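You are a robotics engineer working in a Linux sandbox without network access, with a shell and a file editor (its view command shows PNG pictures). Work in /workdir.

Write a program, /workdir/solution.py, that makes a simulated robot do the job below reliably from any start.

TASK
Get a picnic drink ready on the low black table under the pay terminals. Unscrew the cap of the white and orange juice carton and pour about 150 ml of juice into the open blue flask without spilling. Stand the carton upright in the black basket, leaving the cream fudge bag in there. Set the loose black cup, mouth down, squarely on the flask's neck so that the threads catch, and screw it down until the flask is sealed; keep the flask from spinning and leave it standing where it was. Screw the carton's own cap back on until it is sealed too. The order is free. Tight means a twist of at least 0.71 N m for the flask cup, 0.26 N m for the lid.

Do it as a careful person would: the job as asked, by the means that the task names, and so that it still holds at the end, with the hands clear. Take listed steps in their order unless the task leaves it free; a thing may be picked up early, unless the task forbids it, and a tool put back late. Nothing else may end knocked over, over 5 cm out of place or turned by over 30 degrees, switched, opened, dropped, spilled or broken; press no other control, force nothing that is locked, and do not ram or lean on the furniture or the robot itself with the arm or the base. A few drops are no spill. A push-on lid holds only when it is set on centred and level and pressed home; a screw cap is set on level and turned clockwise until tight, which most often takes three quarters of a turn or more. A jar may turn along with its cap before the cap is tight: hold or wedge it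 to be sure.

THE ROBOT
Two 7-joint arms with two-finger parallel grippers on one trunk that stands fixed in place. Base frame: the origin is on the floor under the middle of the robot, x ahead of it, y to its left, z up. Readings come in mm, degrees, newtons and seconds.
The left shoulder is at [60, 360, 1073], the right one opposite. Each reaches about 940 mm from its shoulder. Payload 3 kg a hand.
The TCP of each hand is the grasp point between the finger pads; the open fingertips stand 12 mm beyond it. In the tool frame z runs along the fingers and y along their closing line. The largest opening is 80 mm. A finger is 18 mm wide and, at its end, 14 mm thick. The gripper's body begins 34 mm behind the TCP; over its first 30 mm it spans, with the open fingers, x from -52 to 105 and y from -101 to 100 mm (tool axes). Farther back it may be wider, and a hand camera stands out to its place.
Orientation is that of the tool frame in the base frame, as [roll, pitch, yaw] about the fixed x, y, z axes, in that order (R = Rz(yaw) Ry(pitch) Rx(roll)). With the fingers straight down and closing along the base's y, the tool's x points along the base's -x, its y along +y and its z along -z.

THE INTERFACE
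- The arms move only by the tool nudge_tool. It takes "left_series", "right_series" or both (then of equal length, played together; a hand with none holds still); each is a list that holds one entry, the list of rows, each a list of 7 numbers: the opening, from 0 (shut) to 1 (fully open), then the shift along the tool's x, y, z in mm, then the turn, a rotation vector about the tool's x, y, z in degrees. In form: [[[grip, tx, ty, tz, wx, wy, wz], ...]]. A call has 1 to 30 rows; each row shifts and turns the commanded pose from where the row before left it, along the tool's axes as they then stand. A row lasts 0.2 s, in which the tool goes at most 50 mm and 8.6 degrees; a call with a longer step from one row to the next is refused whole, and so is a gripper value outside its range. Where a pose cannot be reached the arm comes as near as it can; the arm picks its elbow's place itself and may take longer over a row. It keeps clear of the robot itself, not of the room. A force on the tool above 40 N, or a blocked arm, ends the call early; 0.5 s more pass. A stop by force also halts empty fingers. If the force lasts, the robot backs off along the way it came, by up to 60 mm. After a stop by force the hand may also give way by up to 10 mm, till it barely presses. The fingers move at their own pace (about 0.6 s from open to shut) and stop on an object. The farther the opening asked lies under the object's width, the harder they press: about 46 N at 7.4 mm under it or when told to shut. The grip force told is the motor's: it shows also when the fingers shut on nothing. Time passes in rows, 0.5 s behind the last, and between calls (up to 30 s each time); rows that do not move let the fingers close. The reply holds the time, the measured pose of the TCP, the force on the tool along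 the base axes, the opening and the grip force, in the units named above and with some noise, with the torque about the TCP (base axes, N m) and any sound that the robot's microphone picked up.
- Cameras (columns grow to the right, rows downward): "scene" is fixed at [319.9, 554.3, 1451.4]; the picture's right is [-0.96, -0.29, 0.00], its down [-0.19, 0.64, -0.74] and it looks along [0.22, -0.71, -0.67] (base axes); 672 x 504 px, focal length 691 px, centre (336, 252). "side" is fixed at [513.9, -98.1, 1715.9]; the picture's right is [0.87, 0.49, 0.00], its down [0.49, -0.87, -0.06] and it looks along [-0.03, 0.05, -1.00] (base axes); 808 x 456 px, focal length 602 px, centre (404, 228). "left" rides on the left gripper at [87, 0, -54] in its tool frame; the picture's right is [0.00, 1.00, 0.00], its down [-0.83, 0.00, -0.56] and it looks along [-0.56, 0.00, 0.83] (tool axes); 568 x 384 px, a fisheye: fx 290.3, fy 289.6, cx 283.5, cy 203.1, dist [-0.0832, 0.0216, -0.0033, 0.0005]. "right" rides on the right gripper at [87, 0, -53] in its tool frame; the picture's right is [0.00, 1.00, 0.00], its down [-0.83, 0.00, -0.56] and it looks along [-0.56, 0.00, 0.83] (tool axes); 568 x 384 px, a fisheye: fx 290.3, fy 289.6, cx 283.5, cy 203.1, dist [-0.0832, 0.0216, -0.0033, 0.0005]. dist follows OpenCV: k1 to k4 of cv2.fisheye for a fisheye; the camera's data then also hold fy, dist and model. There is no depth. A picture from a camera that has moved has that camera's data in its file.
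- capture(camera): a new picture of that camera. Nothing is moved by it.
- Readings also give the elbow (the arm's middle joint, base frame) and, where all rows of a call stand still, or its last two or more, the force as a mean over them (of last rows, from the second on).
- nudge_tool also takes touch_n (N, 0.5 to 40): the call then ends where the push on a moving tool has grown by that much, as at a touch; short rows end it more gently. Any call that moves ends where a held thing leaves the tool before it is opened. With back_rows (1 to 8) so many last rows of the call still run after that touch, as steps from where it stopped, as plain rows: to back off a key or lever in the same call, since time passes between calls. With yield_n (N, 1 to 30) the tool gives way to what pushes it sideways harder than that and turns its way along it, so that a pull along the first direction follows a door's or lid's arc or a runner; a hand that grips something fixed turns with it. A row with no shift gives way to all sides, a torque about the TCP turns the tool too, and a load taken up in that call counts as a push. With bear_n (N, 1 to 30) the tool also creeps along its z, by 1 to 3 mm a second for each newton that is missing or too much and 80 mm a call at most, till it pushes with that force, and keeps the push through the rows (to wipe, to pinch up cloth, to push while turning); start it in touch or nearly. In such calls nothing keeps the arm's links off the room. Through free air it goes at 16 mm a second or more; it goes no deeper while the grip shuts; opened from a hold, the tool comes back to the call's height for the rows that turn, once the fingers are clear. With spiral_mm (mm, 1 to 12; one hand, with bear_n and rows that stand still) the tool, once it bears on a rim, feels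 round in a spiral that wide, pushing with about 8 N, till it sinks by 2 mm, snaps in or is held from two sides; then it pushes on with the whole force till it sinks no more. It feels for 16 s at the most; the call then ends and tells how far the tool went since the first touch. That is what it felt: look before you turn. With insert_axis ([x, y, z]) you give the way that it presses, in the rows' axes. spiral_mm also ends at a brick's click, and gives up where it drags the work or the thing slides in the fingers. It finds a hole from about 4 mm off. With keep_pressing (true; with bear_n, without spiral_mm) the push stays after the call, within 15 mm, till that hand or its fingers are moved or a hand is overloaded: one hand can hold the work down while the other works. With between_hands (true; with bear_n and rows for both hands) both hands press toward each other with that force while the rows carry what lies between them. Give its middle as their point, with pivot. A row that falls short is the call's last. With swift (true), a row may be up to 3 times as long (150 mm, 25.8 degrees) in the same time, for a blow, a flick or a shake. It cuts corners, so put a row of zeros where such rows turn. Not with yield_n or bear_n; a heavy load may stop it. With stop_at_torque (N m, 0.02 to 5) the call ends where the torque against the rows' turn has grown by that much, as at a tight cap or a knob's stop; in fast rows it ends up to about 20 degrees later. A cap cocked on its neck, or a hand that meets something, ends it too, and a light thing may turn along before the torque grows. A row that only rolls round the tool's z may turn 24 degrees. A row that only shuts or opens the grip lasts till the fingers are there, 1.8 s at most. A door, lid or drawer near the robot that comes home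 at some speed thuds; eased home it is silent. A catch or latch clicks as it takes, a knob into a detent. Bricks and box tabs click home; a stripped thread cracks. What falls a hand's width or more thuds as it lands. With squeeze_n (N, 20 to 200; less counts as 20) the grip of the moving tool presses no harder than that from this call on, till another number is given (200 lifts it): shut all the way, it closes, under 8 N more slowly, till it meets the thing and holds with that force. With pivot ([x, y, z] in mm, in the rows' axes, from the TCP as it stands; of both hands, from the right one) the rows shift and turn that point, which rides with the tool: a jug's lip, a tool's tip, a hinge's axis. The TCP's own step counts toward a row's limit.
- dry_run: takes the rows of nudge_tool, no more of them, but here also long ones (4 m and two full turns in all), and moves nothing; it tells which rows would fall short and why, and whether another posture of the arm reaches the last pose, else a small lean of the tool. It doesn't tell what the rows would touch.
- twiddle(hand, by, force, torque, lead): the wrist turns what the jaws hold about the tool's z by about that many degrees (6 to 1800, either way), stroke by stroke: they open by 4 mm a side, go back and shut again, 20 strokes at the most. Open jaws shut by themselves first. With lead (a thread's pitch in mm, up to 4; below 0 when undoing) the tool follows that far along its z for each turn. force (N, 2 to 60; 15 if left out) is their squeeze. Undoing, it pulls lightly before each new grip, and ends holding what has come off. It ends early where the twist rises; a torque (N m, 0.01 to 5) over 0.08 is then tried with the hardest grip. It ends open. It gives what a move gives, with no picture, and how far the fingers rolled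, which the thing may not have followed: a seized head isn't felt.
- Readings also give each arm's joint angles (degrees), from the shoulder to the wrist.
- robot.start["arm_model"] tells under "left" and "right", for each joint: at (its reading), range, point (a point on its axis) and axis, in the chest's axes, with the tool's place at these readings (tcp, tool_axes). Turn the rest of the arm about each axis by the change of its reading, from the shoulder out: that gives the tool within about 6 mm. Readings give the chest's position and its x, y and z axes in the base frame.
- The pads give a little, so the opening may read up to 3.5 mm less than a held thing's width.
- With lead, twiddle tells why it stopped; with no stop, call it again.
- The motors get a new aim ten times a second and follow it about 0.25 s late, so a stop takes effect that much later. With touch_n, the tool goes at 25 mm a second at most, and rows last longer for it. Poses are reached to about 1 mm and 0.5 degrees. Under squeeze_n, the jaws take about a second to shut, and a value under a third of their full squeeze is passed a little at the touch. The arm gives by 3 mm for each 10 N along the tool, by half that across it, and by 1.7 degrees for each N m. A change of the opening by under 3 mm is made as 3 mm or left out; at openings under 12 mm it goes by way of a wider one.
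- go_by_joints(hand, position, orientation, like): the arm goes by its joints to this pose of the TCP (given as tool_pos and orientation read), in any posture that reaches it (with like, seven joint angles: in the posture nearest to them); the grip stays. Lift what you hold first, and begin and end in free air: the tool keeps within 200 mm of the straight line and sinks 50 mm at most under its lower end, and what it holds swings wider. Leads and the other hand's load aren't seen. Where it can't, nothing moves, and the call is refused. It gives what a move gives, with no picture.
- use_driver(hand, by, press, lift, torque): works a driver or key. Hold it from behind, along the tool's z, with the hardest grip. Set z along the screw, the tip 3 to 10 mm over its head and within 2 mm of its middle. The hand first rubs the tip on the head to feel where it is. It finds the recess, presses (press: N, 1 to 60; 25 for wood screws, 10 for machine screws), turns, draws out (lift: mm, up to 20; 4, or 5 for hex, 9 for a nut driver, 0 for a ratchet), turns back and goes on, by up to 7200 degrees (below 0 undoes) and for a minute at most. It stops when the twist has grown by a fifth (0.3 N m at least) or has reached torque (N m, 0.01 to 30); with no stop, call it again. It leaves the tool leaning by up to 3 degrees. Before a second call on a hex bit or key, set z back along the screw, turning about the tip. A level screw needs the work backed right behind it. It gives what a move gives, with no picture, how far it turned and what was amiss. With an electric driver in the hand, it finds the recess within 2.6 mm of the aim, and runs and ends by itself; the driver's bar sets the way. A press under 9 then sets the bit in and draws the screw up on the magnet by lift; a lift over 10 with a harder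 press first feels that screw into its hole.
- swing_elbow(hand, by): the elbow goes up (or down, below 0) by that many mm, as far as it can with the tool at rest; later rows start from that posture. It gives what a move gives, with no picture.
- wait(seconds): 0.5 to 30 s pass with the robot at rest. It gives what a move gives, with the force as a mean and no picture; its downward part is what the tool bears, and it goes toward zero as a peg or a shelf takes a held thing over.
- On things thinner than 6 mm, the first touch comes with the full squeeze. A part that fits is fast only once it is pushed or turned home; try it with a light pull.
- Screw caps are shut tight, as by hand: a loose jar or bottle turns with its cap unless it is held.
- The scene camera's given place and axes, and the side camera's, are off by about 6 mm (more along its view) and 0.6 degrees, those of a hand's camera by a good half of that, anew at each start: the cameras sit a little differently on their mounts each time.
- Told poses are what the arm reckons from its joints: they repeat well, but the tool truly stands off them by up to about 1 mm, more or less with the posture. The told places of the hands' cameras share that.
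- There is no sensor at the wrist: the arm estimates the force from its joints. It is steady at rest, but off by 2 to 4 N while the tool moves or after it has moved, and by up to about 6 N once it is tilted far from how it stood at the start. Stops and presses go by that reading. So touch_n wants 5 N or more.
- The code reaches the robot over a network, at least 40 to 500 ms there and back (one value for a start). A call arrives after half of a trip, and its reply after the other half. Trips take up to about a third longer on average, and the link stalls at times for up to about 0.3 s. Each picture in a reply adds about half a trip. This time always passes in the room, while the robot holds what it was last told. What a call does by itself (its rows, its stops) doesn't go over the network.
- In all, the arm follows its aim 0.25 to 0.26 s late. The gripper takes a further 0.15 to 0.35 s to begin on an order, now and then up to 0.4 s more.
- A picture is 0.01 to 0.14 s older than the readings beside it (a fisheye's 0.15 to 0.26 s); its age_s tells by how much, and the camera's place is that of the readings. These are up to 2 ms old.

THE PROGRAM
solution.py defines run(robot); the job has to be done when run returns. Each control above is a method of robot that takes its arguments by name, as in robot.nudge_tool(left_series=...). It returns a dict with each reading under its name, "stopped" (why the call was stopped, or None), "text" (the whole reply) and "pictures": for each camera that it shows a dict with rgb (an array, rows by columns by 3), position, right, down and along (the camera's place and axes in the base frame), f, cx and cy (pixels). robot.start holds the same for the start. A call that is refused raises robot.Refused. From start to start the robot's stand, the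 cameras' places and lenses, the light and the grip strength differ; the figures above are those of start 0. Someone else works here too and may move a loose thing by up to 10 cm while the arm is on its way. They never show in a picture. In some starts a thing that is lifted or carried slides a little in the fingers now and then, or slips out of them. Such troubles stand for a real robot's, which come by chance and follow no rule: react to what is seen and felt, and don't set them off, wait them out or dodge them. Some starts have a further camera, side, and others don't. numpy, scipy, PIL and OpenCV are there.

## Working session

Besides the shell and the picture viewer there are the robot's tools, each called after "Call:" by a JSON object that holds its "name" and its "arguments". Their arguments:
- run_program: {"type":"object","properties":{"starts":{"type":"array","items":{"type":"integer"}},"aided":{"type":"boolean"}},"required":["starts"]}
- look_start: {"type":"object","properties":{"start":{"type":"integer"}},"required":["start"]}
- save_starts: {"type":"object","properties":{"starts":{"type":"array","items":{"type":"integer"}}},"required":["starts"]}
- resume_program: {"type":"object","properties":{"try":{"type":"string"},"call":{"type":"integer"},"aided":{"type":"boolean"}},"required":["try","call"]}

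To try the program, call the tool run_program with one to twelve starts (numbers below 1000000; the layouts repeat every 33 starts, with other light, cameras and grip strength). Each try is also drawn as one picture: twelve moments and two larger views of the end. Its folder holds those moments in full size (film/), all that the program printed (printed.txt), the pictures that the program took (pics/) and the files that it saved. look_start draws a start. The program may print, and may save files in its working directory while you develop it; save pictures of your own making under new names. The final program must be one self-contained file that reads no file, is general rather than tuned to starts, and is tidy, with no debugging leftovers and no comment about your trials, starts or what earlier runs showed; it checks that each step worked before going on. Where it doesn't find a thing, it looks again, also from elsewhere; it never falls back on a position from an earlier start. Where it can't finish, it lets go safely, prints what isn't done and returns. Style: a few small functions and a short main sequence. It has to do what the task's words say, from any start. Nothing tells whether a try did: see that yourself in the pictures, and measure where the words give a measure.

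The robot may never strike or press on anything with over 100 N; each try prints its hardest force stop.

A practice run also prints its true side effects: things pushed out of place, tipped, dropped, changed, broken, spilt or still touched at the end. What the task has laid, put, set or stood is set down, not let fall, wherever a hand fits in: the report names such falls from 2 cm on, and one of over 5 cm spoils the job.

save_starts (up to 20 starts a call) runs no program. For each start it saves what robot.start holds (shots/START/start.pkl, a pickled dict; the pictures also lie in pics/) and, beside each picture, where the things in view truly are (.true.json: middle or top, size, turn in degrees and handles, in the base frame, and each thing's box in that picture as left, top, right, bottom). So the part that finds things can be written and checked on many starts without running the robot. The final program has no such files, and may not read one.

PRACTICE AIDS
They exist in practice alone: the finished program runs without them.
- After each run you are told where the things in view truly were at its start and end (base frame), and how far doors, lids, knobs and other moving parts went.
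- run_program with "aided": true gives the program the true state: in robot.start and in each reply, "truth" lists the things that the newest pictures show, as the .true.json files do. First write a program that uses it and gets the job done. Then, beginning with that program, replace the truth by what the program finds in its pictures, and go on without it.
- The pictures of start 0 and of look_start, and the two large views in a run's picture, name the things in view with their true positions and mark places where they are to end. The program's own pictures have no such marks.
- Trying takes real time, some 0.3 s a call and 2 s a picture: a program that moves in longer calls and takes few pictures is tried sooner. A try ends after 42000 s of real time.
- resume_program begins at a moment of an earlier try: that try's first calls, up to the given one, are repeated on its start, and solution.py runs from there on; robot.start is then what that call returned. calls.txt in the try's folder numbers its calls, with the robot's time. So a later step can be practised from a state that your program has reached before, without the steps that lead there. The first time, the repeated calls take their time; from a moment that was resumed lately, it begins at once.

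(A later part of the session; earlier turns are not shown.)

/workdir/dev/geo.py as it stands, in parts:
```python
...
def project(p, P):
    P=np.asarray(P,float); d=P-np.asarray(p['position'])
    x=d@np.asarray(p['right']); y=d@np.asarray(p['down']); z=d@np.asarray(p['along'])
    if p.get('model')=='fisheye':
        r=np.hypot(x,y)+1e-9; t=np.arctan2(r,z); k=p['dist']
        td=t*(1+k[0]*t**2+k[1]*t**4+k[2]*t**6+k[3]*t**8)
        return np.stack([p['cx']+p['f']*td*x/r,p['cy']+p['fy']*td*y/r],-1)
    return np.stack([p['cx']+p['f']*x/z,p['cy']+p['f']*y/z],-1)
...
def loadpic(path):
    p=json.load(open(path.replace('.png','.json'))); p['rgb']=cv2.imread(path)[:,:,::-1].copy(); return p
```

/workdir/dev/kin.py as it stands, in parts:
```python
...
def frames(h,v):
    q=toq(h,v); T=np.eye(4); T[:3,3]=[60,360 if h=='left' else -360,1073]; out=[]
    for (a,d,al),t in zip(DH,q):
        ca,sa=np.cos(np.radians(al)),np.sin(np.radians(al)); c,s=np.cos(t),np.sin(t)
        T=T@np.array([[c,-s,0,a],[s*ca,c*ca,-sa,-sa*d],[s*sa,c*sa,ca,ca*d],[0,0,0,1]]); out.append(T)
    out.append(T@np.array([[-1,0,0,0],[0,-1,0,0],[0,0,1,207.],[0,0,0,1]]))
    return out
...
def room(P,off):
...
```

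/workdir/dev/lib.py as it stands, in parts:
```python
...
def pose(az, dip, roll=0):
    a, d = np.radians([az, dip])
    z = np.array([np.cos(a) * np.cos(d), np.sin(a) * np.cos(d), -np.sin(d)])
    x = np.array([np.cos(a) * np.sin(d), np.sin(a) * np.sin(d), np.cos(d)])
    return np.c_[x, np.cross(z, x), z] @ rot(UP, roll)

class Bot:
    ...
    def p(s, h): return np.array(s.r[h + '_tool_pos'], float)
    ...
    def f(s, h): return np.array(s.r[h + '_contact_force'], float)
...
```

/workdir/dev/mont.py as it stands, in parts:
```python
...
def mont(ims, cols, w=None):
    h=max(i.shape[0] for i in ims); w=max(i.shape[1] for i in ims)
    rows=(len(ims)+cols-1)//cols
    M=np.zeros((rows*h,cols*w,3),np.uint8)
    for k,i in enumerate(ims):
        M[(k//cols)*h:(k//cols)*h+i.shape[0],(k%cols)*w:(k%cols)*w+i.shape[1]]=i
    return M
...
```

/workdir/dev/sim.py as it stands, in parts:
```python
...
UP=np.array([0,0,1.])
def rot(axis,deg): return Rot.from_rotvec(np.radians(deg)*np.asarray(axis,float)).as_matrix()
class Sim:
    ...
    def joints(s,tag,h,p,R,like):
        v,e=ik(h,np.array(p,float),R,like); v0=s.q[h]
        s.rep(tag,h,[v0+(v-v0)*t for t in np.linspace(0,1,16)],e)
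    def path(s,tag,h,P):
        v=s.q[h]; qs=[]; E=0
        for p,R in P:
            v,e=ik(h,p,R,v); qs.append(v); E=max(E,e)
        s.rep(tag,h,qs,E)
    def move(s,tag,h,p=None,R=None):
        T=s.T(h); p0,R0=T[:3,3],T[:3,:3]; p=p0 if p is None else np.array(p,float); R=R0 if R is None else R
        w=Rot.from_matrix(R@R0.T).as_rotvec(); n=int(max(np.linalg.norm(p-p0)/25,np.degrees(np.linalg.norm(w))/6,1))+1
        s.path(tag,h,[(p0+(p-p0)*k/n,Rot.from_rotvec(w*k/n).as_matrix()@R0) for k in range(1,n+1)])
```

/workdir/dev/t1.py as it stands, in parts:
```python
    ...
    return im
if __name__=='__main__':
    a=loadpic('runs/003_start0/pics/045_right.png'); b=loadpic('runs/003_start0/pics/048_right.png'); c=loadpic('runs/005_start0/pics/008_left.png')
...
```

View /workdir/dev/m1.png

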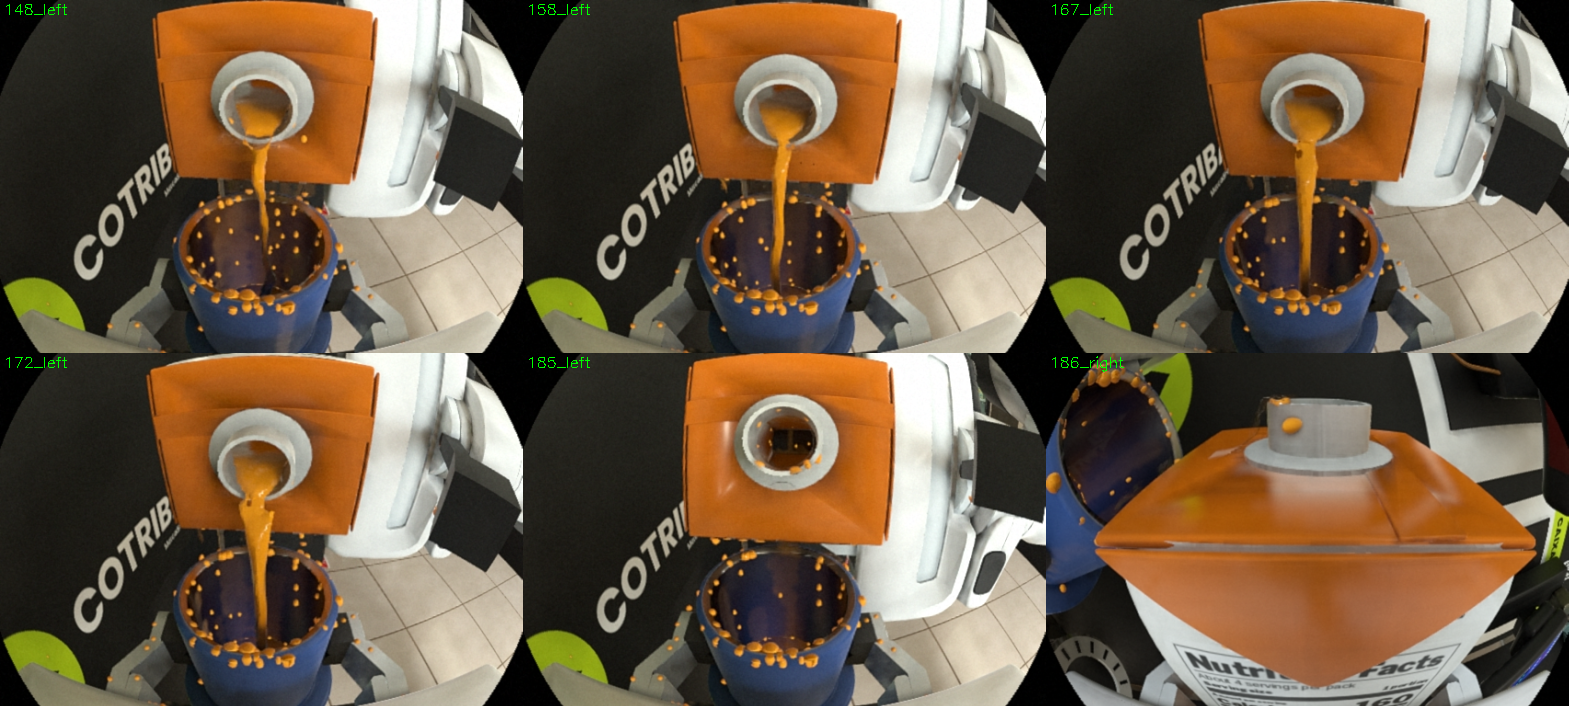

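```bash
cd /workdir/dev; cat > j1.py <<'E'
from kin import *
np.set_printoptions(precision=2,suppress=True,linewidth=170)
q=np.array([27,72,9,67,100,72,38.])
def JT(h,v):
    F=frames(h,v); p=F[-1][:3,3]
    return np.array([np.r_[np.cross(f[:3,2],p-f[:3,3])/1000,f[:3,2]] for f in F[:7]])
A=JT('left',q); print(A); P=np.linalg.pinv(A); print('wrench per joint Nm\n',P.T)
W=np.array([[0.1,5.3,-5.4,-0.16,-0.08,0],[0.3,5.2,-5.5,-.16,-.07,-.01],[.3,4.8,-5.2,-.15,-.05,-.02],[.3,4.8,-5.3,-.15,-.04,-.02],[.5,4.5,-5.6,-.15,.06,-.08],[.6,4.4,-5.8,-.16,.07,-.09],[.6,4.4,-5.7,-.16,.06,-.09],[1,4.2,-5.4,-.17,-.01,-.05],[1,4.3,-5.5,-.19,-.01,-.06],[1.35,4.43,-4.61,0,-.01,-.21],[1.36,4.26,-5.57,.01,-.02,-.21],[2.07,4.21,-4.57,.06,.06,-.18],[2.02,4.22,-4.65,.03,.06,-.18],[2.45,3.74,-5.16,.02,.03,-.26],[2.45,3.83,-5.88,.02,.04,-.27]])
for d in np.diff(W,axis=0): print(d,'tau',A@d)
print(np.linalg.svd(A)[0][:,-1])
E
python3 j1.py; head -c 2500 ../runs/004_start1/printed.txt; cat e2.py
```

```text
[[ 0.56  0.56 -0.    0.    0.    1.  ]
 [-0.25  0.13 -0.75  0.45  0.89  0.  ]
 [ 0.29  0.41 -0.24  0.85 -0.43  0.31]
 [ 0.32 -0.11  0.43 -0.49 -0.86  0.15]
 [-0.13  0.02 -0.1   0.52 -0.42 -0.74]
 [ 0.14  0.06 -0.16  0.78 -0.14  0.62]
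 [-0.    0.    0.   -0.18 -0.98  0.02]]
wrench per joint Nm
 [[-0.15  1.47  0.25 -0.27  0.07  0.1 ]
 [ 2.85 -1.94 -2.81 -0.54  0.09 -0.55]
 [ 0.74  0.28 -0.18  0.31 -0.09 -0.31]
 [ 5.49 -3.68 -2.62 -0.43  0.06 -1.04]
 [ 0.9   0.27 -0.09  0.25 -0.04 -0.88]
 [-0.29 -1.35  0.21  0.72 -0.11  0.78]
 [-2.88  1.4  -0.17 -0.45 -0.92  0.82]]
[ 0.2  -0.1  -0.1   0.    0.01 -0.01] tau [ 0.05  0.02  0.03  0.02 -0.01  0.03 -0.01]
[ 0.   -0.4   0.3   0.01  0.02 -0.01] tau [-0.23 -0.25 -0.24  0.15 -0.04 -0.07 -0.02]
[ 0.    0.   -0.1   0.    0.01  0.  ] tau [ 0.    0.08  0.02 -0.05  0.01  0.02 -0.01]
[ 0.2  -0.3  -0.3   0.    0.1  -0.06] tau [-0.11  0.23 -0.05 -0.13  0.    0.01 -0.1 ]
[ 0.1  -0.1  -0.2  -0.01  0.01 -0.01] tau [-0.01  0.12  0.02 -0.05  0.    0.03 -0.01]
[ 0.    0.    0.1   0.   -0.01  0.  ] tau [ 0.   -0.08 -0.02  0.05 -0.01 -0.02  0.01]
[ 0.4  -0.2   0.3  -0.01 -0.07  0.04] tau [ 0.15 -0.42 -0.    0.35 -0.09  0.02  0.07]
[ 0.    0.1  -0.1  -0.02  0.   -0.01] tau [ 0.05  0.08  0.04 -0.05  0.01  0.    0.  ]
[ 0.35  0.13  0.89  0.19  0.   -0.15] tau [ 0.12 -0.65  0.06  0.36  0.07 -0.03 -0.04]
[ 0.01 -0.17 -0.96  0.01 -0.01  0.  ] tau [-0.09  0.69  0.17 -0.39  0.1   0.16  0.01]
[ 0.71 -0.05  1.    0.05  0.08  0.03] tau [ 0.4  -0.84 -0.03  0.57 -0.23 -0.02 -0.09]
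[-0.05  0.01 -0.08 -0.03  0.    0.  ] tau [-0.02  0.06 -0.02 -0.04 -0.   -0.02  0.01]
[ 0.43 -0.48 -0.51 -0.01 -0.03 -0.08] tau [-0.11  0.18  0.03 -0.01  0.05  0.06  0.03]
[ 0.    0.09 -0.72  0.    0.01 -0.01] tau [ 0.04  0.56  0.2  -0.33  0.08  0.12 -0.01]
[ 0.41  0.07 -0.65  0.02  0.55  0.33  0.05]
start 2.6 L [0.   0.02 0.01] [-0.01  0.01  0.  ] [ 592.3  253.8 1134.2] R [-0.02  0.01 -0.01] [0. 0. 0.] [ 456.2 -163.9 1061.9]
start 5.4 L [0.01 0.03 0.04] [-0.01  0.   -0.01] [ 592.3  253.8 1134.2] R [ 0.   -0.01  0.  ] [0. 0. 0.] [ 456.2 -163.9 1061.9]
right moved 9.6 L [-0.05  1.12  0.96] [-0.12 -0.11 -0.09] [ 592.3  253.8 1134.2] R [-0.02  0.21  1.1 ] [-0.02 -0.05  0.19] [ 419.5 -249.9  999.8]
rest 12.3 L [-0.02  1.12  0.94] [-0.12 -0.09 -0.1 ] [ 592.3  253.8 1134.2] R [0.   0.2  1.08] [-0.02 -0.03  0.19] [ 419.5 -249.9  999.8]
left moved 16.0 L [0.36 0.82 1.54] [-0.04 -0.09 -0.05] [ 592.   273.7 1124.2] R [-0.33  0.22  0.8 ] [ 0.01 -0.01  0.12] [ 419.5 -250.   999.8]
left moved 19.6 L [-0.96 -0.65  1.67] [ 0.13 -0.16 -0.05] [ 592.3  293.4 1114.2] R [-0.17  0.7   0.6 ] [-0.08  0.    0.  ] [ 419.6 -250.   999.8]
left moved 23.3 L [0.19 0.29 1.58] [ 0.02 -0.14 -0.09] [ 592.1  313.9 1103.9] R [-0.19  0.68  0.66] [-0.06 -0.03  0.03] [ 419.5 -250.   999.8]
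left moved 26.9 L [-0.58  0.5   2.13] [ 0.08 -0.21 -0.01] [ 592.   333.8 1094.1] R [0.02 0.4  0.51] [-0.07 -0.08  0.12] [ 419.6 -249.9  999.8]
left still rows 31.0 L [-0.58  0.47  2.19] [ 0.06 -0.21 -0.01] [ 592.   333.8 1094.2] R [-0.01  0.4   0.57] [-0.07 -0.1   0.13] [ 419.5 -250.   999.8]
left still rows 35.0 L [-0.62  0.51  2.19] [ 0.08 -0.22 -0.01] [ 592.   333.8 1094.1] R [-0.03  0.4   0.55] [-0.07 -0.1   0.12] [ 419.5 -249.9  999.8]
left still rows 39.1 L [-0.71  0.48  2.22] [ 0.08 -0.21 -0.01] [ 592.   333.8 1094.2] R [-0.01  0.4   0.65] [-0.08 -0.09  0.13] [ 419.6 -250.   999.8]
left roll 3 43.1 L [0.42 0.22 1.77] [ 0.06 -0.08 -0.04] [ 592.4  334.1 1094.4] R [-0.03  0.36  0.72] [-0.08 -0.08  0.12] [ 419.6 -249.9  999.8]
left roll 3 47.2 L [-1.03  0.79  0.73] [-0.1  -0.12 -0.02] [ 592.4  334.1 1094.4] R [0.   0.41 0.74] [-0.07 -0.1   0.13] [ 419.6 -249.9  999.8]
left roll 3 51.2 L [-0.54  0.63  1.04] [-0.08  0.01  0.05] [ 592.4  334.1 1094.5] R [0.03 0.4  0.73] [-0.07 -0.1   0.14] [ 419.6 -249.9  999.8]
left roll 1 slow 56.7 L [-0.92  0.    0.46] [-0.02 -0.14  0.01] [ 592.4  334.1 1094.4] R [0.05 0.36 0.67] [-0.08 -0.09  0.14] [ 419.6 -249.9  999.8]
left roll 1 slow 62.1 L [-0.43 -0.07  0.92] [-0.02 -0.08  0.06] [ 592.4  334.1 1094.4] R [0.04 0.34 0.71] [-0.07 -0.09  0.14] [ 419.6 -249.9  999.8]
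left roll 1 slow 67.6 L [0.4  0.49 1.08] [-0.01  0.02  0.1 ] [ 592.4  334.1 1094.4] R [0.01 0.32 0.61] [-0.07 -0.08  0.13] [ 419.6 -249.9  999.8]
left jaw 71.6 L [0.4  0.48 1.1 ] [-0.02  0.01  0.1 ] [ 59
def run(robot):
    b = Bot(robot)
    def rep(tag):
        b.wait(2); print(tag, b.r['time_s'], 'L', b.mf('left'), b.m('left'), b.p('left'), 'R', b.mf('right'), b.m('right'), b.p('right'))
    rep('start'); rep('start')
    b.move('right', [420, -250, 1000]); rep('right moved'); rep('rest')
    for i in range(4):
        b.move('left', b.p('left') + [0, 20, -10]); rep('left moved')
    for i in range(3):
        b.play('left', [[1, 0, 0, 0, 0, 0, 0]] * 3); rep('left still rows')
    for i in range(3):
        b.play('left', [[1, 0, 0, 0, 0, 0, 1]] * 3); rep('left roll 3')
    for i in range(3):
        b.play('left', [[1, 0, 0, 0, 0, 0, 0.1]] * 10); rep('left roll 1 slow')
    for i in range(2):
        b.jaw('left', 40 + 20 * i); rep('left jaw')
    for i in range(3):
        b.wait(25); rep('long wait')
    b.pic('left'); rep('pic')
    b.joints('left', b.p('left') + [-30, 0, 0], b.R('left'), b.q('left')); rep('joints')
    b.joints('left', b.p('left') + [-30, 0, 0], b.R('left'), b.q('left')); rep('joints')
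```

```bash
cd /workdir; cat > dev/t6.py <<'E'
import sys; sys.path.insert(0,'dev')
from geo import *; from mont import mont
def plane(p,O,u,A=(-60,50),Z=(-20,70),res=0.22):
    X,Y=np.meshgrid(np.arange(*A,res),np.arange(Z[1],Z[0],-res))
    uv=project(p,np.array(O)+X[...,None]*u+Y[...,None]*np.array([0,0,1])).astype(np.float32)
    im=cv2.remap(np.ascontiguousarray(p['rgb'][:,:,::-1]),uv[...,0],uv[...,1],cv2.INTER_CUBIC); im=(255*(im/255.)**0.7).astype(np.uint8)
    for a in range(A[0]+10,A[1],10): im[::6,int((a-A[0])/res)]=(0,255,0); cv2.putText(im,str(a),(int((a-A[0])/res),10),0,0.35,(0,255,255),1)
    for z in range(Z[0]+10,Z[1],10):
        r=int((Z[1]-z)/res); im[r,::6]=(0,255,0); cv2.putText(im,str(z),(0,r),0,0.35,(0,255,255),1)
    return im
if __name__=='__main__':
    u=np.array([np.cos(np.radians(75)),np.sin(np.radians(75)),0])
    cv2.imwrite('dev/m1.png',mont([plane(loadpic(f'runs/009_start0/pics/{n}_right.png'),[619,-195,814.5],u) for n in ('098','120','134','149','163','177')],3))
E
python3 dev/t6.py
```

```text
(no output)
```

View /workdir/dev/m1.png

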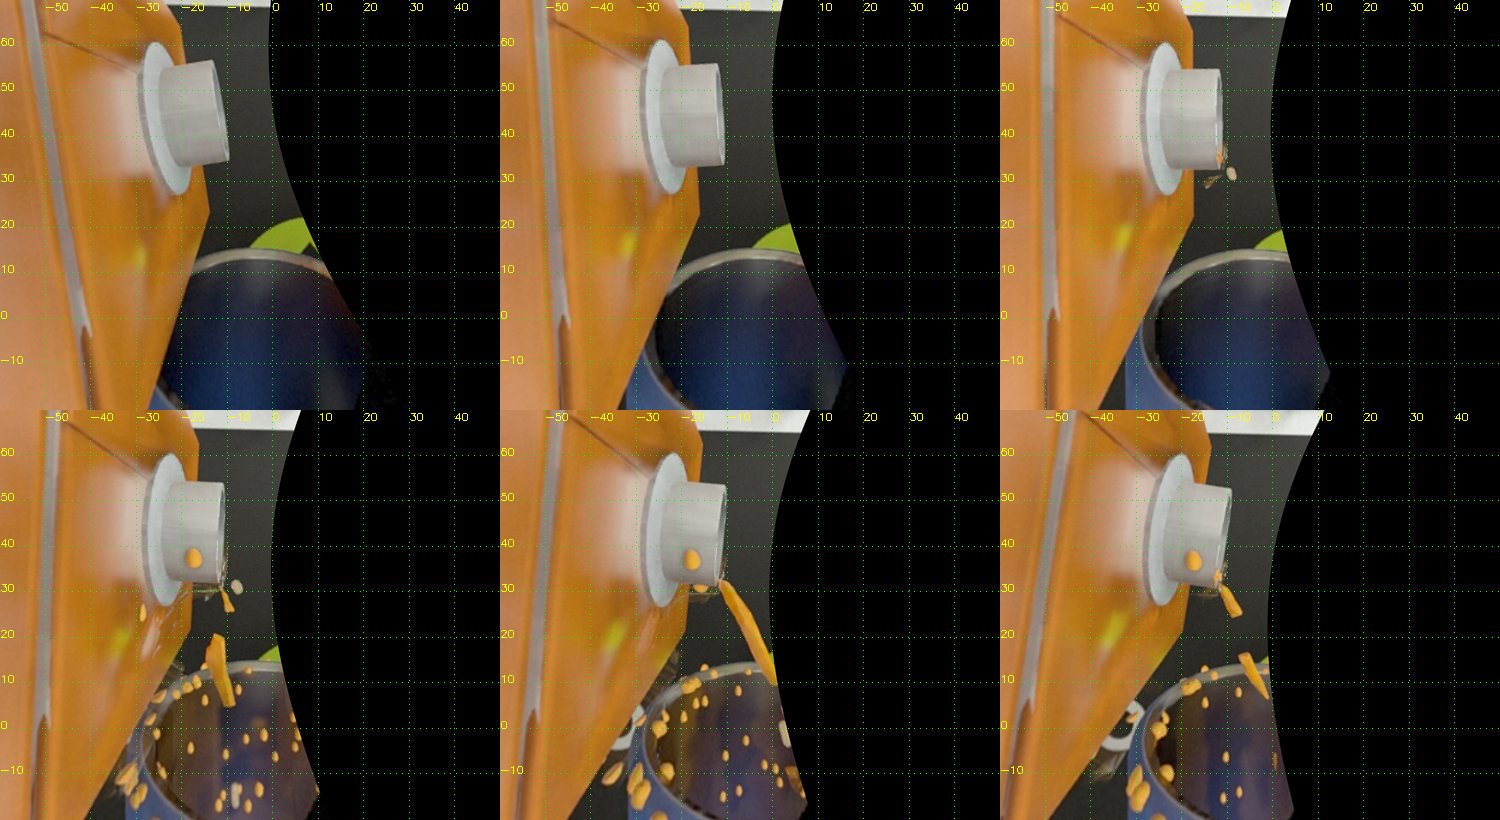

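```bash
cd /workdir/dev; cat > s6.py <<'E'
from sim import *
def carton_clear(s,P):
    out=[]
    for p,R in P:
        pts=np.array([p+R@np.array([x,y,z]) for x in np.linspace(-144,75,12) for y in(-35,35) for z in (-31,39)])
        D=room(pts,s.off); out.append(min((round(d.min()),k) for k,d in D.items()))
    return min(out)
for off,dF in ((0,(0,0)),(100,(0,0)),(0,(-90,0)),(0,(70,0)),(100,(0,100))):
  for az in (0,-15,10):
    print('--- off',off,dF,az); s=Sim(off); o=np.array([0,off,0]); C=np.array([570,80,0.])+o; F=np.array([619+dF[0],-195+dF[1],0.])+o
    s.quiet=True
    s.move('back','right',[400,-250,1000]); s.move('back','left',[420,400,1000])
    s.joints('entry','right',[470,-80,900],pose(0,0),[70,25,-20,150,-125,80,0])
    s.move('pre','right',C+[-80,0,880]); s.move('pre','right',C+[-70,0,770]); s.move('grasp','right',C+[-4,0,700])
    s.quiet=False
    Rl=pose(az,0); lip=F+[0,0,850]; P=[]
    for t in range(0,111,5):
        Rt=Rl@rot(UP,t); P.append((lip-89*Rt[:,0]-4*Rt[:,2]-(13+max(0,72-t)*2.1)*Rl[:,1],Rt))
    s.move('lift','right',C+[-4,0,800]); s.move('topour','right',*P[0]); s.path('pour100','right',P[:-2]);  s.path('pour110','right',P[-2:]); print(carton_clear(s,P)); s.path('unpour','right',P[::-1])
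E
python3 s6.py
```

```text
--- off 0 (0, 0) 0
lift          r [  68.   52.  -14.  108. -117.   70.  -13.] m36 (64, 'robot') arms233
topour        r [  63.   55.  -20.  113. -127.   69.   -1.] m37 (83, 'robot') arms248
pour100       r [  47.   33.  -11.  130. -140.   73.   94.] m24 (82, 'termL') arms281
pour110       r [  46.   30.  -10.  132. -141.   72.  103.] m16 (68, 'termL') arms353
(58, 'table')
unpour        r [  63.   55.  -20.  113. -127.   69.   -1.] m16 (68, 'termL') arms281
--- off 0 (0, 0) -15
lift          r [  68.   52.  -14.  108. -117.   70.  -13.] m36 (64, 'robot') arms233
topour        r [  58.   60.  -17.  100. -111.   68.  -14.] m39 (88, 'robot') arms241
pour100       r [  50.   38.  -13.  121. -121.   71.   86.] m33 (78, 'termL') arms266
pour110       r [  49.   35.  -12.  122. -122.   71.   95.] m24 (63, 'termL') arms315
(58, 'table')
unpour        r [  58.   60.  -17.  100. -111.   68.  -14.] m24 (63, 'termL') arms266
--- off 0 (0, 0) 10
lift          r [  68.   52.  -14.  108. -117.   70.  -13.] m36 (64, 'robot') arms233
topour        r [  65.   53.  -21.  121. -138.   73.    7.] m26 (79, 'robot') arms256
pour100       r [  46.   31.  -11.  136. -153.   75.   99.] m11 (85, 'termL') arms296
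pour110       r [  44.   28.  -10.  137. -154.   74.  108.] m10 (71, 'termL') arms376
(58, 'table')
unpour        r [  65.   53.  -21.  121. -138.   73.    7.] m10 (71, 'termL') arms296
--- off 100 (0, 0) 0
lift          r [  68.   60.  -11.   89. -110.   68.  -25.] m28 (64, 'robot') arms173
topour        r [  64.   60.  -16.   99. -119.   66.  -12.] m39 (83, 'robot') arms186
pour100       r [  53.   39.   -9.  118. -130.   70.   86.] m33 (82, 'termL') arms239
pour110       r [  52.   36.   -8.  120. -131.   70.   95.] m24 (68, 'termL') arms264
(58, 'table')
unpour        r [  64.   60.  -17.   98. -119.   66.  -12.] m24 (68, 'termL') arms239
--- off 100 (0, 0) -15
lift          r [  68.   60.  -11.   89. -110.   68.  -25.] m28 (64, 'robot') arms173
topour        r [  59.   67.  -13.   84. -103.   69.  -25.] m32 (88, 'robot') arms180
pour100       r [  56.   44.  -11.  108. -111.   71.   77.] m32 (78, 'termL') arms225
pour110       r [  55.   42.  -11.  109. -112.   71.   86.] m33 (63, 'termL') arms232
(58, 'table')
unpour        r [  59.   67.  -13.   84. -103.   69.  -25.] m32 (63, 'termL') arms225
--- off 100 (0, 0) 10
lift          r [  68.   60.  -11.   89. -110.   68.  -25.] m28 (64, 'robot') arms173
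topour        r [  67.   57.  -19.  107. -130.   67.   -3.] m34 (79, 'robot') arms193
pour100       r [  51.   35.   -8.  124. -143.   71.   92.] m21 (85, 'termL') arms253
pour110       r [  49.   33.   -7.  126. -144.   70.  101.] m18 (71, 'termL') arms282
(58, 'table')
unpour        r [  68.   57.  -19.  107. -130.   67.   -3.] m18 (71, 'termL') arms253
--- off 0 (-90, 0) 0
lift          r [  68.   52.  -14.  108. -117.   70.  -13.] m36 (64, 'robot') arms233
topour        r [  69.   50.  -16.  125. -121.   76.    1.] m43 (26, 'robot') arms253
pour100       r [  56.   28.  -11.  143. -132.   80.   96.] m23 (26, 'robot') arms293
pour110       r [  55.   24.  -10.  144. -133.   79.  105.] m14 (102, 'robot') arms350
(58, 'table')
unpour        r [  69.   50.  -16.  125. -121.   76.    1.] m14 (26, 'robot') arms293
--- off 0 (-90, 0) -15
lift          r [  68.   52.  -14.  108. -117.   70.  -13.] m36 (64, 'robot') arms233
topour        r [  64.   54.  -14.  113. -107.   75.   -9.] m45 (74, 'robot') arms247
pour100       r [  58.   32.  -12.  133. -115.   78.   89.] m30 (74, 'robot') arms269
pour110       r [  58.   29.  -12.  135. -115.   78.   98.] m21 (105, 'termL') arms316
(58, 'table')
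unpour        r [  64.   54.  -15.  113. -107.   75.   -9.] m21 (74, 'robot') arms269
--- off 0 (-90, 0) 10
lift          r [  68.   52.  -14.  108. -117.   70.  -13.] m36 (64, 'robot') arms233
topour        r [  72.   49.  -17.  132. -130.   79.    8.] m34 (3, 'robot') arms255
pour100       r [  55.   25.  -11.  149. -145.   82.  100.] m19 (3, 'robot') arms303
pour110       r [  53.   22.  -11.  150. -146.   81.  109.] m10 (96, 'robot') arms375
(58, 'table')
unpour        r [  72.   49.  -17.  132. -130.   80.    8.] m10 (3, 'robot') arms303
--- off 0 (70, 0) 0
lift          r [  68.   52.  -14.  108. -117.   70.  -13.] m36 (64, 'robot') arms233
topour        r [  57.   60.  -21.  101. -130.   63.   -3.] m34 (92, 'robot') arms244
pour100       r [  41.   38.  -10.  118. -144.   67.   92.] m20 (57, 'termL') arms283
pour110       r [  39.   36.   -9.  120. -145.   67.  101.] m18 (36, 'termL') arms360
(58, 'table')
unpour        r [  57.   60.  -21.  101. -130.   63.   -3.] m18 (36, 'termL') arms283
--- off 0 (70, 0) -15
lift          r [  68.   52.  -14.  108. -117.   70.  -13.] m36 (64, 'robot') arms233
topour        r [  52.   66.  -18.   87. -112.   63.  -18.] m33 (93, 'robot') arms238
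pour100       r [  44.   44.  -13.  109. -124.   66.   82.] m33 (71, 'termL') arms277
pour110       r [  43.   41.  -12.  110. -125.   66.   91.] m28 (50, 'termL') arms327
(56, 'termL')
unpour        r [  52.   66.  -18.   87. -112.   63.  -18.] m28 (50, 'termL') arms277
--- off 0 (70, 0) 10
lift          r [  68.   52.  -14.  108. -117.   70.  -13.] m36 (64, 'robot') arms233
topour        r [  60.   58.  -23.  110. -142.   66.    6.] m22 (88, 'robot') arms248
pour100       r [  39.   36.  -10.  124. -158.   69.   98.] m6 (48, 'termL') arms293
pour110       r [  36.   33.   -8.  125. -159.   68.  107.] m5 (27, 'termL') arms386
(58, 'table')
unpour        r [  60.   58.  -23.  110. -142.   66.    6.] m5 (27, 'termL') arms294
--- off 100 (0, 100) 0
lift          r [  68.   60.  -11.   89. -110.   68.  -25.] m28 (64, 'robot') arms173
topour        r [  64.   69.  -12.   79. -112.   65.  -25.] m30 (89, 'robot') arms180
pour100       r [  57.   46.   -7.  103. -122.   68.   77.] m30 (114, 'robot') arms181
pour110       r [  56.   44.   -6.  105. -123.   68.   86.] m33 (146, 'termL') arms180
(58, 'table')
unpour        r [  64.   69.  -12.   79. -112.   65.  -25.] m30 (114, 'robot') arms180
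--- off 100 (0, 100) -15
lift          r [  68.   60.  -11.   89. -110.   68.  -25.] m28 (64, 'robot') arms173
topour        r [ 59.  79.  -9.  58. -98.  72. -40.] m20 (93, 'robot') arms171
pour100       r [  59.   53.   -9.   90. -104.   72.   67.] m20 (120, 'table') arms156
pour110       r [  58.   51.   -8.   92. -104.   72.   77.] m42 (152, 'termL') arms153
(58, 'table')
unpour        r [ 59.  79.  -9.  58. -98.  72. -40.] m20 (120, 'table') arms153
--- off 100 (0, 100) 10
lift          r [  68.   60.  -11.   89. -110.   68.  -25.] m28 (64, 'robot') arms173
topour        r [  67.   64.  -15.   90. -123.   63.  -15.] m35 (82, 'robot') arms195
pour100       r [  54.   42.   -5.  110. -135.   67.   83.] m29 (90, 'robot') arms195
pour110       r [  53.   40.   -4.  111. -136.   67.   92.] m27 (141, 'termL') arms194
(58, 'table')
unpour        r [  67.   64.  -15.   90. -123.   63.  -15.] m27 (90, 'robot') arms194
```

```bash
cd /workdir/dev; cat > s7.py <<'E'
from sim import *
for off in (0,100):
  for dip in (45,55):
    print('--- off',off,dip); s=Sim(off); o=np.array([0,off,0]); F=np.array([619,-195,0.])+o; U=np.array([517,-150,0.])+o
    s.quiet=True; s.move('back','right',[400,-350,1000]); s.move('back','left',[420,280,1000]); s.quiet=False
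    R=pose(-35,dip,180)
    s.move('look','left',U+[0,0,800]-60*R[:,2],R); s.move('pre','left',U+[0,0,607]-70*R[:,2]); s.move('cup','left',U+[0,0,607]); s.move('lift','left',U+[0,0,700]); s.move('lift','left',U+[-10,60,880])
    Rr=pose(50,0); s.joints('entry','right',[500,-330+off,820],Rr,[30,43,-30,146,140,105,15]); s.move('pre','right',F+[0,0,660]-90*Rr[:,2]); s.move('body','right',F+[0,0,660]-7*Rr[:,2])
    s.move('over','left',F+[0,0,875],pose(-20,dip,180)); s.move('on','left',F+[0,0,830])
    for z in (830,800):
      for az in (10,-5,-35,-70,-90): s.move(f'stroke{az}','left',F+[0,0,z],pose(az,dip,180))
E
python3 s7.py
```

```text
--- off 0 45
look          l [  11.   38.   37.  115. -128.   25.  119.] m0 (176, 'termL') arms114
pre           l [   5.   72.   42.  105. -151.   41.  119.] m0 (73, 'table') arms128
cup           l [  10.   82.   40.   86. -150.   35.  115.] m1 (9, 'table') arms221
lift          l [   7.   69.   43.   98. -142.   35.  112.] m5 (31, 'table') arms191
lift          l [  -8.   40.   52.  120. -125.   27.  107.] m8 (124, 'table') arms135
entry         r [ 26.  45. -41. 148. 126. 116.  12.] m12 (42, 'termR') arms50
pre           r [ 20.  69. -22. 122. 142. 111.  10.] m22 (45, 'termR') arms79
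body          r [ 23.  69. -18. 114. 147. 101.  13.] m17 (43, 'table') arms72
over          l [  10.   58.   47.   87. -106.   41.   92.] m14 (33, 'termL') arms0
on            l [  12.   63.   44.   85. -111.   40.   95.] m24 (31, 'termL') arms8
stroke10      l [  22.   65.   45.   76. -100.   65.  110.] m9 (13, 'termL') arms-69
stroke-5      l [  16.   63.   45.   82. -106.   52.  104.] m11 (17, 'termL') arms-53
stroke-35     l [   9.   65.   45.   84. -113.   27.   83.] m18 (30, 'termL') arms-10
stroke-70     l [ -2.  77.  54.  84. -76.  12.   8.] m22 (30, 'termL') arms28
stroke-90     l [ -8.  90.  70.  82. -62.  29. -34.] m9 (23, 'termL') arms57
stroke10      l [ 29.  64.  33.  74. -93.  58. 112.] m7 (27, 'termL') arms-62
stroke-5      l [  24.   62.   32.   80. -100.   45.  107.] m8 (40, 'termL') arms-48
stroke-35     l [  17.   63.   32.   80. -110.   19.   90.] m14 (49, 'termL') arms-5
stroke-70     l [  2.  77.  48.  82. -71.   8.   5.] m22 (49, 'termL') arms22
stroke-90     l [ -6.  91.  68.  80. -59.  27. -37.] m8 (35, 'termL') arms31
--- off 0 55
look          l [ 57.  34. -16. 113. -84.  -3.  96.] m16 (145, 'termL') arms97
pre           l [  24.   61.   22.   97. -128.   20.  119.] m0 (93, 'table') arms110
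cup           l [  27.   74.   20.   80. -124.   17.  112.] m2 (26, 'table') arms197
lift          l [  26.   60.   20.   93. -115.   16.  107.] m8 (49, 'table') arms179
lift          l [ 19.  29.  20. 118. -93.   9.  90.] m12 (108, 'termL') arms125
entry         r [ 26.  45. -41. 148. 126. 116.  12.] m12 (42, 'termR') arms51
pre           r [ 20.  69. -22. 122. 142. 111.  10.] m22 (45, 'termR') arms75
body          r [ 23.  69. -18. 114. 147. 101.  13.] m17 (43, 'table') arms60
over          l [ 26.  50.  24.  85. -70.  29.  74.] m33 (14, 'termL') arms0
on            l [ 28.  54.  21.  83. -73.  27.  78.] m41 (9, 'termL') arms-2
stroke10      l [ 36.  57.  18.  74. -65.  48.  99.] m20 (-5, 'termL') arms-64
stroke-5      l [ 32.  55.  19.  80. -70.  37.  90.] m23 (-2, 'termL') arms-56
stroke-35     l [ 22.  56.  25.  84. -73.  19.  61.] m33 (7, 'termL') arms-23
stroke-70     l [  3.  70.  49.  84. -60.  20.   0.] m29 (10, 'termL') arms25
stroke-90     l [ -2.  79.  62.  79. -53.  33. -33.] m20 (0, 'termL') arms57
stroke10      l [ 39.  60.  15.  72. -64.  46. 100.] m19 (4, 'termL') arms-58
stroke-5      l [ 35.  57.  15.  78. -69.  34.  91.] m22 (25, 'termL') arms-47
stroke-35     l [ 25.  59.  21.  81. -73.  16.  63.] m31 (30, 'termL') arms-11
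stroke-70     l [  5.  72.  47.  82. -60.  18.  -0.] m27 (29, 'termL') arms22
stroke-90     l [ -1.  82.  61.  78. -53.  32. -34.] m17 (14, 'termL') arms31
--- off 100 45
look          l [ -15.   38.   53.  129. -140.   28.  119.] m0 (176, 'termL') arms204
pre           l [ -12.   70.   44.  118. -162.   42.  119.] m0 (73, 'table') arms213
cup           l [  -6.   80.   42.  102. -162.   37.  117.] m1 (9, 'table') arms299
lift          l [ -10.   67.   46.  113. -153.   37.  114.] m3 (31, 'table') arms265
lift          l [ -27.   36.   59.  130. -137.   23.  112.] m5 (124, 'table') arms228
entry         r [ 33.  39. -31. 151. 138. 107.  10.] m12 (35, 'termR') arms91
pre           r [ 29.  67. -17. 122. 152. 104.  10.] m12 (44, 'termR') arms132
body          r [ 31.  68. -14. 111. 156.  94.  12.] m8 (43, 'table') arms93
over          l [  -5.   51.   50.  104. -114.   37.   98.] m9 (33, 'termL') arms26
on            l [  -3.   56.   48.  101. -120.   37.  102.] m17 (31, 'termL') arms35
stroke10      l [   5.   57.   49.   97. -106.   62.  117.] m2 (13, 'termL') arms-40
stroke-5      l [   1.   56.   49.  101. -114.   50.  110.] m4 (17, 'termL') arms-25
stroke-35     l [  -6.   58.   47.   99. -124.   23.   91.] m11 (30, 'termL') arms21
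stroke-70     l [-13.  67.  49. 100. -72.   4.   4.] m28 (30, 'termL') arms52
stroke-90     l [-23.  85.  68.  98. -59.  26. -38.] m14 (23, 'termL') arms57
stroke10      l [ 90.  69. -52. 101.  16.  11.  64.] m8 (27, 'termL') arms-34
stroke-5      l [ 83.  62. -44. 106.  11.  -5.  51.] m28 (40, 'termL') arms-20
stroke-35     l [ 55.  52. -21. 107. -18. -24.  33.] m9 (50, 'termL') arms23
stroke-70     l [-11.  70.  47.  97. -75.   2.   6.] m8 (49, 'termL') arms22
stroke-90     l [-22.  88.  66.  96. -61.  25. -39.] m11 (35, 'termL') arms31
--- off 100 55
look          l [  25.   26.   10.  121. -122.    4.  119.] m0 (144, 'termL') arms186
pre           l [   2.   60.   34.  112. -144.   27.  119.] m0 (93, 'table') arms194
cup           l [   6.   72.   31.   97. -144.   25.  115.] m1 (26, 'table') arms279
lift          l [   5.   57.   32.  107. -134.   22.  112.] m5 (49, 'table') arms254
lift          l [  -1.   24.   31.  127. -114.    6.  101.] m7 (102, 'termL') arms218
entry         r [ 33.  39. -31. 151. 138. 107.  10.] m12 (35, 'termR') arms88
pre           r [ 29.  67. -17. 122. 152. 104.  10.] m12 (44, 'termR') arms124
body          r [ 31.  68. -14. 111. 156.  94.  12.] m8 (43, 'table') arms88
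over          l [ 11.  42.  29. 102. -82.  24.  82.] m23 (14, 'termL') arms29
on            l [ 14.  47.  26.  99. -89.  22.  87.] m32 (9, 'termL') arms39
stroke10      l [ 21.  47.  26.  95. -78.  43. 107.] m12 (-5, 'termL') arms-24
stroke-5      l [ 17.  46.  26.  98. -84.  33.  98.] m15 (-2, 'termL') arms-15
stroke-35     l [  9.  49.  28.  99. -88.  13.  71.] m24 (7, 'termL') arms18
stroke-70     l [-12.  64.  51. 100. -65.  16.  -0.] m35 (10, 'termL') arms49
stroke-90     l [-19.  76.  64.  96. -56.  31. -33.] m23 (0, 'termL') arms57
stroke10      l [ 27.  49.  18.  94. -76.  39. 109.] m10 (4, 'termL') arms-25
stroke-5      l [ 24.  48.  18.  96. -83.  28. 101.] m13 (25, 'termL') arms-14
stroke-35     l [ 16.  51.  19.  96. -89.   9.  75.] m21 (30, 'termL') arms22
stroke-70     l [ -9.  66.  47.  98. -65.  13.  -0.] m33 (29, 'termL') arms22
stroke-90     l [-17.  78.  61.  95. -57.  29. -35.] m21 (14, 'termL') arms31
```

```bash
cd /workdir/dev; cat > s8.py <<'E'
from sim import *
for off in (0,100):
  for az,dip in ((-20,20),(-30,25)):
    print('--- off',off,az,dip); s=Sim(off); o=np.array([0,off,0]); F=np.array([619,-195,0.])+o; U=np.array([517,-150,0.])+o
    s.quiet=True; s.move('back','left',[420,380,1000]); s.joints('entry','right',[470,-80,900],pose(0,0),[70,25,-20,150,-125,80,0]); s.move('b','right',o+[620,21,702],pose(-8,0)); s.quiet=False
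    R=pose(az,dip)
    s.move('look','right',U+[0,0,720]-60*R[:,2],R); s.move('pre','right',U+[0,0,602]-60*R[:,2]); s.move('cup','right',U+[0,0,602]-7*R[:,2]); s.move('lift','right',U+[0,0,700]); s.move('lift','right',U+[-10,0,870])
    Rl=pose(-90,0); s.joints('entry','left',F+[0,200,900],Rl,[0,26,-5,135,85,94,18])
    s.move('over','right',F+[0,0,865]); s.move('on','right',F+[0,0,800]); s.move('out','right',F+[-90,0,820])
    Rr=pose(-5,0); s.move('pre','right',F+[0,0,660]-90*Rr[:,2],Rr); s.move('body','right',F+[0,0,660]-7*Rr[:,2])
    for d in (0,10,20):
      for a in (-60,-70,-90,-110,-120): s.move(f'stroke{a},{d}','left',F+[0,0,800]-7*pose(a,0)[:,2],pose(a,d))
E
python3 s8.py
```

```text
--- off 0 -20 20
look          r [  59.   39.  -10.  137. -107.   63.   -3.] m35 (40, 'robot') arms237
pre           r [  58.   60.   -7.  122. -108.   64.    4.] m39 (-9, 'robot') arms278
cup           r [  54.   64.  -10.  116. -112.   61.    4.] m35 (7, 'robot') arms279
lift          r [  56.   48.  -13.  128. -113.   59.   -0.] m39 (40, 'robot') arms287
lift          r [  59.   17.  -18.  145. -110.   57.  -17.] m29 (67, 'robot') arms317
entry         l [ 12.  40.   5. 109. 102.  80.  30.] m16 (157, 'wall') arms70
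over          r [  49.   26.  -23.  131. -121.   47.  -16.] m32 (10, 'termL') arms54
on            r [  48.   36.  -21.  127. -122.   49.   -9.] m42 (26, 'termL') arms68
out           r [  55.   26.  -20.  142. -119.   56.   -8.] m32 (70, 'termL') arms86
pre           r [  58.   66.  -15.  125. -125.   85.   16.] m33 (30, 'robot') arms117
body          r [  53.   69.  -19.  115. -131.   78.   14.] m30 (26, 'table') arms156
stroke-60,0   l [ 27.  59.  16.  91. 151.  56.   2.] m13 (90, 'termL') arms-10
stroke-70,0   l [ 27.  60.  14.  88. 137.  58.  12.] m20 (88, 'termL') arms4
stroke-90,0   l [ 27.  65.   9.  78. 112.  66.  30.] m34 (86, 'termL') arms23
stroke-110,0  l [28. 77.  3. 57. 94. 81. 46.] m22 (71, 'wall') arms24
stroke-120,0  l [13. 99. 63. 32. 23. 78. 65.] m0 (46, 'termL') arms29 ERR38
stroke-60,10  l [ -3.  99.  66.  87. -34. -32. 119.] m0 (14, 'termL') arms35 ERR155
stroke-70,10  l [-10.  99.  71.  88. -47. -17. 119.] m0 (10, 'termL') arms54 ERR105
stroke-90,10  l [-11.  98.  73.  85.  21.  15.  59.] m0 (14, 'termL') arms24 ERR54
stroke-110,10 l [-3. 94. 66. 66. 15. 47. 67.] m3 (63, 'termL') arms24
stroke-120,10 l [ 6. 97. 65. 45. 12. 67. 69.] m2 (57, 'termL') arms29
stroke-60,20  l [ -3.  99.  72.  92.   0. -30.  90.] m0 (47, 'termL') arms-8 ERR22
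stroke-70,20  l [ -7.  97.  71.  93.  -1. -18.  89.] m1 (65, 'termL') arms6
stroke-90,20  l [-10.  95.  70.  87.  -4.  11.  86.] m3 (63, 'termL') arms23
stroke-110,20 l [-5. 95. 70. 70. -6. 42. 81.] m4 (57, 'termL') arms23
stroke-120,20 l [ 2. 97. 70. 53. -6. 60. 78.] m2 (53, 'termL') arms28
--- off 0 -30 25
look          r [ 55.  37.  -7. 133. -95.  60. -10.] m35 (66, 'robot') arms236
pre           r [ 54.  58.  -6. 119. -97.  60.  -3.] m41 (22, 'robot') arms281
cup           r [  51.   62.   -8.  114. -102.   57.   -3.] m37 (36, 'robot') arms283
lift          r [  52.   47.  -10.  126. -101.   56.   -7.] m40 (59, 'table') arms293
lift          r [ 53.  17. -13. 141. -96.  57. -24.] m33 (99, 'robot') arms290
entry         l [ 12.  40.   5. 109. 102.  80.  30.] m16 (157, 'wall') arms55
over          r [  45.   26.  -18.  128. -105.   47.  -27.] m35 (2, 'termL') arms43
on            r [  44.   36.  -17.  124. -107.   47.  -19.] m47 (20, 'termL') arms66
out           r [  50.   25.  -16.  139. -105.   53.  -16.] m35 (64, 'termL') arms76
pre           r [  57.   66.  -14.  125. -125.   85.   16.] m33 (31, 'robot') arms103
body          r [  52.   69.  -19.  115. -132.   78.   13.] m30 (26, 'table') arms156
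stroke-60,0   l [ 27.  59.  16.  91. 151.  56.   2.] m13 (90, 'termL') arms-9
stroke-70,0   l [ 27.  60.  14.  88. 137.  58.  12.] m20 (88, 'termL') arms5
stroke-90,0   l [ 27.  65.   9.  78. 112.  66.  30.] m34 (86, 'termL') arms23
stroke-110,0  l [28. 77.  3. 57. 94. 81. 46.] m22 (71, 'wall') arms24
stroke-120,0  l [13. 99. 63. 32. 23. 78. 65.] m0 (46, 'termL') arms29 ERR38
stroke-60,10  l [ -3.  99.  66.  87. -34. -32. 119.] m0 (14, 'termL') arms35 ERR155
stroke-70,10  l [-10.  99.  71.  88. -47. -17. 119.] m0 (10, 'termL') arms54 ERR105
stroke-90,10  l [-11.  98.  73.  85.  21.  15.  59.] m0 (14, 'termL') arms24 ERR54
stroke-110,10 l [-3. 94. 66. 66. 15. 47. 67.] m3 (63, 'termL') arms24
stroke-120,10 l [ 6. 97. 65. 45. 12. 67. 69.] m2 (57, 'termL') arms29
stroke-60,20  l [ -3.  99.  72.  92.   0. -30.  90.] m0 (47, 'termL') arms-8 ERR22
stroke-70,20  l [ -7.  97.  71.  93.  -1. -18.  89.] m1 (65, 'termL') arms6
stroke-90,20  l [-10.  95.  70.  87.  -4.  11.  86.] m3 (63, 'termL') arms23
stroke-110,20 l [-5. 95. 70. 70. -6. 42. 81.] m4 (57, 'termL') arms23
stroke-120,20 l [ 2. 97. 70. 53. -6. 60. 78.] m2 (53, 'termL') arms28
--- off 100 -20 20
look          r [ 60.  43.  -4. 125. -97.  65. -13.] m28 (40, 'robot') arms204
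pre           r [ 60.  63.  -3. 110. -98.  66.  -7.] m36 (-9, 'robot') arms254
cup           r [  57.   67.   -6.  105. -102.   63.   -8.] m32 (7, 'robot') arms254
lift          r [  57.   51.   -7.  117. -102.   61.  -11.] m36 (40, 'robot') arms257
lift          r [ 59.  23.  -9. 133. -98.  61. -25.] m41 (67, 'robot') arms245
entry         l [  5.  38.   0. 113.  95.  87.  29.] m16 (157, 'wall') arms66
over          r [  50.   30.  -15.  122. -108.   51.  -26.] m43 (10, 'termL') arms54
on            r [  49.   40.  -14.  118. -109.   52.  -20.] m53 (26, 'termL') arms68
out           r [  55.   30.  -11.  132. -106.   58.  -17.] m42 (70, 'termL') arms86
pre           r [  62.   66.  -11.  116. -118.   82.    6.] m33 (30, 'robot') arms117
body          r [  56.   69.  -15.  106. -124.   75.    4.] m30 (26, 'table') arms199
stroke-60,0   l [ 19.  52.  14. 106. 144.  65.   4.] m20 (90, 'termL') arms15
stroke-70,0   l [ 19.  53.  12. 103. 131.  66.  12.] m26 (88, 'termL') arms17
stroke-90,0   l [ 19.  58.   7.  92. 108.  74.  26.] m39 (86, 'termL') arms23
stroke-110,0  l [20. 67.  3. 74. 90. 87. 38.] m32 (71, 'wall') arms24
stroke-120,0  l [21. 75.  1. 60. 83. 96. 45.] m24 (58, 'wall') arms29
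stroke-60,10  l [ 23.  48.  12. 105. 145.  53.   8.] m19 (65, 'wall') arms18
stroke-70,10  l [ 22.  49.  10. 103. 130.  55.  16.] m26 (74, 'termL') arms25
stroke-90,10  l [ 21.  54.   6.  94. 104.  64.  30.] m41 (72, 'termL') arms24
stroke-110,10 l [22. 62.  2. 78. 85. 79. 40.] m37 (63, 'termL') arms24
stroke-120,10 l [22. 69.  1. 66. 77. 88. 45.] m30 (57, 'termL') arms29
stroke-60,20  l [ 27.  46.   9. 103. 144.  40.  13.] m20 (59, 'termL') arms4
stroke-70,20  l [ 25.  47.   9. 102. 127.  43.  22.] m29 (65, 'termL') arms18
stroke-90,20  l [23. 51.  6. 95. 99. 54. 35.] m45 (63, 'termL') arms23
stroke-110,20 l [23. 58.  2. 82. 79. 70. 43.] m41 (57, 'termL') arms23
stroke-120,20 l [23. 64.  1. 71. 71. 80. 46.] m35 (53, 'termL') arms28
--- off 100 -30 25
look          r [ 56.  43.   0. 120. -86.  65. -19.] m28 (66, 'robot') arms203
pre           r [ 56.  62.  -0. 106. -88.  64. -13.] m37 (22, 'robot') arms243
cup           r [ 53.  66.  -3. 102. -92.  61. -13.] m33 (36, 'robot') arms246
lift          r [ 53.  50.  -4. 114. -91.  61. -17.] m37 (59, 'table') arms252
lift          r [ 53.  24.  -3. 129. -85.  63. -31.] m45 (99, 'robot') arms200
entry         l [  5.  38.   0. 113.  95.  87.  29.] m16 (157, 'wall') arms54
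over          r [ 45.  30.  -9. 119. -93.  53. -34.] m47 (2, 'termL') arms43
on            r [ 45.  40.  -9. 115. -96.  53. -28.] m56 (20, 'termL') arms66
out           r [ 50.  30.  -6. 129. -93.  59. -24.] m45 (64, 'termL') arms76
pre           r [  61.   66.  -10.  116. -119.   82.    6.] m33 (31, 'robot') arms103
body          r [  55.   69.  -15.  106. -125.   76.    3.] m30 (26, 'table') arms198
stroke-60,0   l [ 19.  52.  14. 106. 144.  65.   4.] m20 (90, 'termL') arms15
stroke-70,0   l [ 19.  53.  12. 103. 131.  66.  12.] m26 (88, 'termL') arms17
stroke-90,0   l [ 19.  58.   7.  92. 108.  74.  26.] m39 (86, 'termL') arms23
stroke-110,0  l [20. 67.  3. 74. 90. 87. 38.] m32 (71, 'wall') arms24
stroke-120,0  l [21. 75.  1. 60. 83. 96. 45.] m24 (58, 'wall') arms29
stroke-60,10  l [ 23.  48.  12. 105. 145.  53.   8.] m19 (65, 'wall') arms18
stroke-70,10  l [ 22.  49.  10. 103. 130.  55.  16.] m26 (74, 'termL') arms25
stroke-90,10  l [ 21.  54.   6.  94. 104.  64.  30.] m41 (72, 'termL') arms24
stroke-110,10 l [22. 62.  2. 78. 85. 79. 40.] m37 (63, 'termL') arms24
stroke-120,10 l [22. 69.  1. 66. 77. 88. 45.] m30 (57, 'termL') arms29
stroke-60,20  l [ 27.  46.   9. 103. 144.  40.  13.] m20 (59, 'termL') arms4
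stroke-70,20  l [ 25.  47.   9. 102. 127.  43.  22.] m29 (65, 'termL') arms18
stroke-90,20  l [23. 51.  6. 95. 99. 54. 35.] m45 (63, 'termL') arms23
stroke-110,20 l [23. 58.  2. 82. 79. 70. 43.] m41 (57, 'termL') arms23
stroke-120,20 l [23. 64.  1. 71. 71. 80. 46.] m35 (53, 'termL') arms28
```

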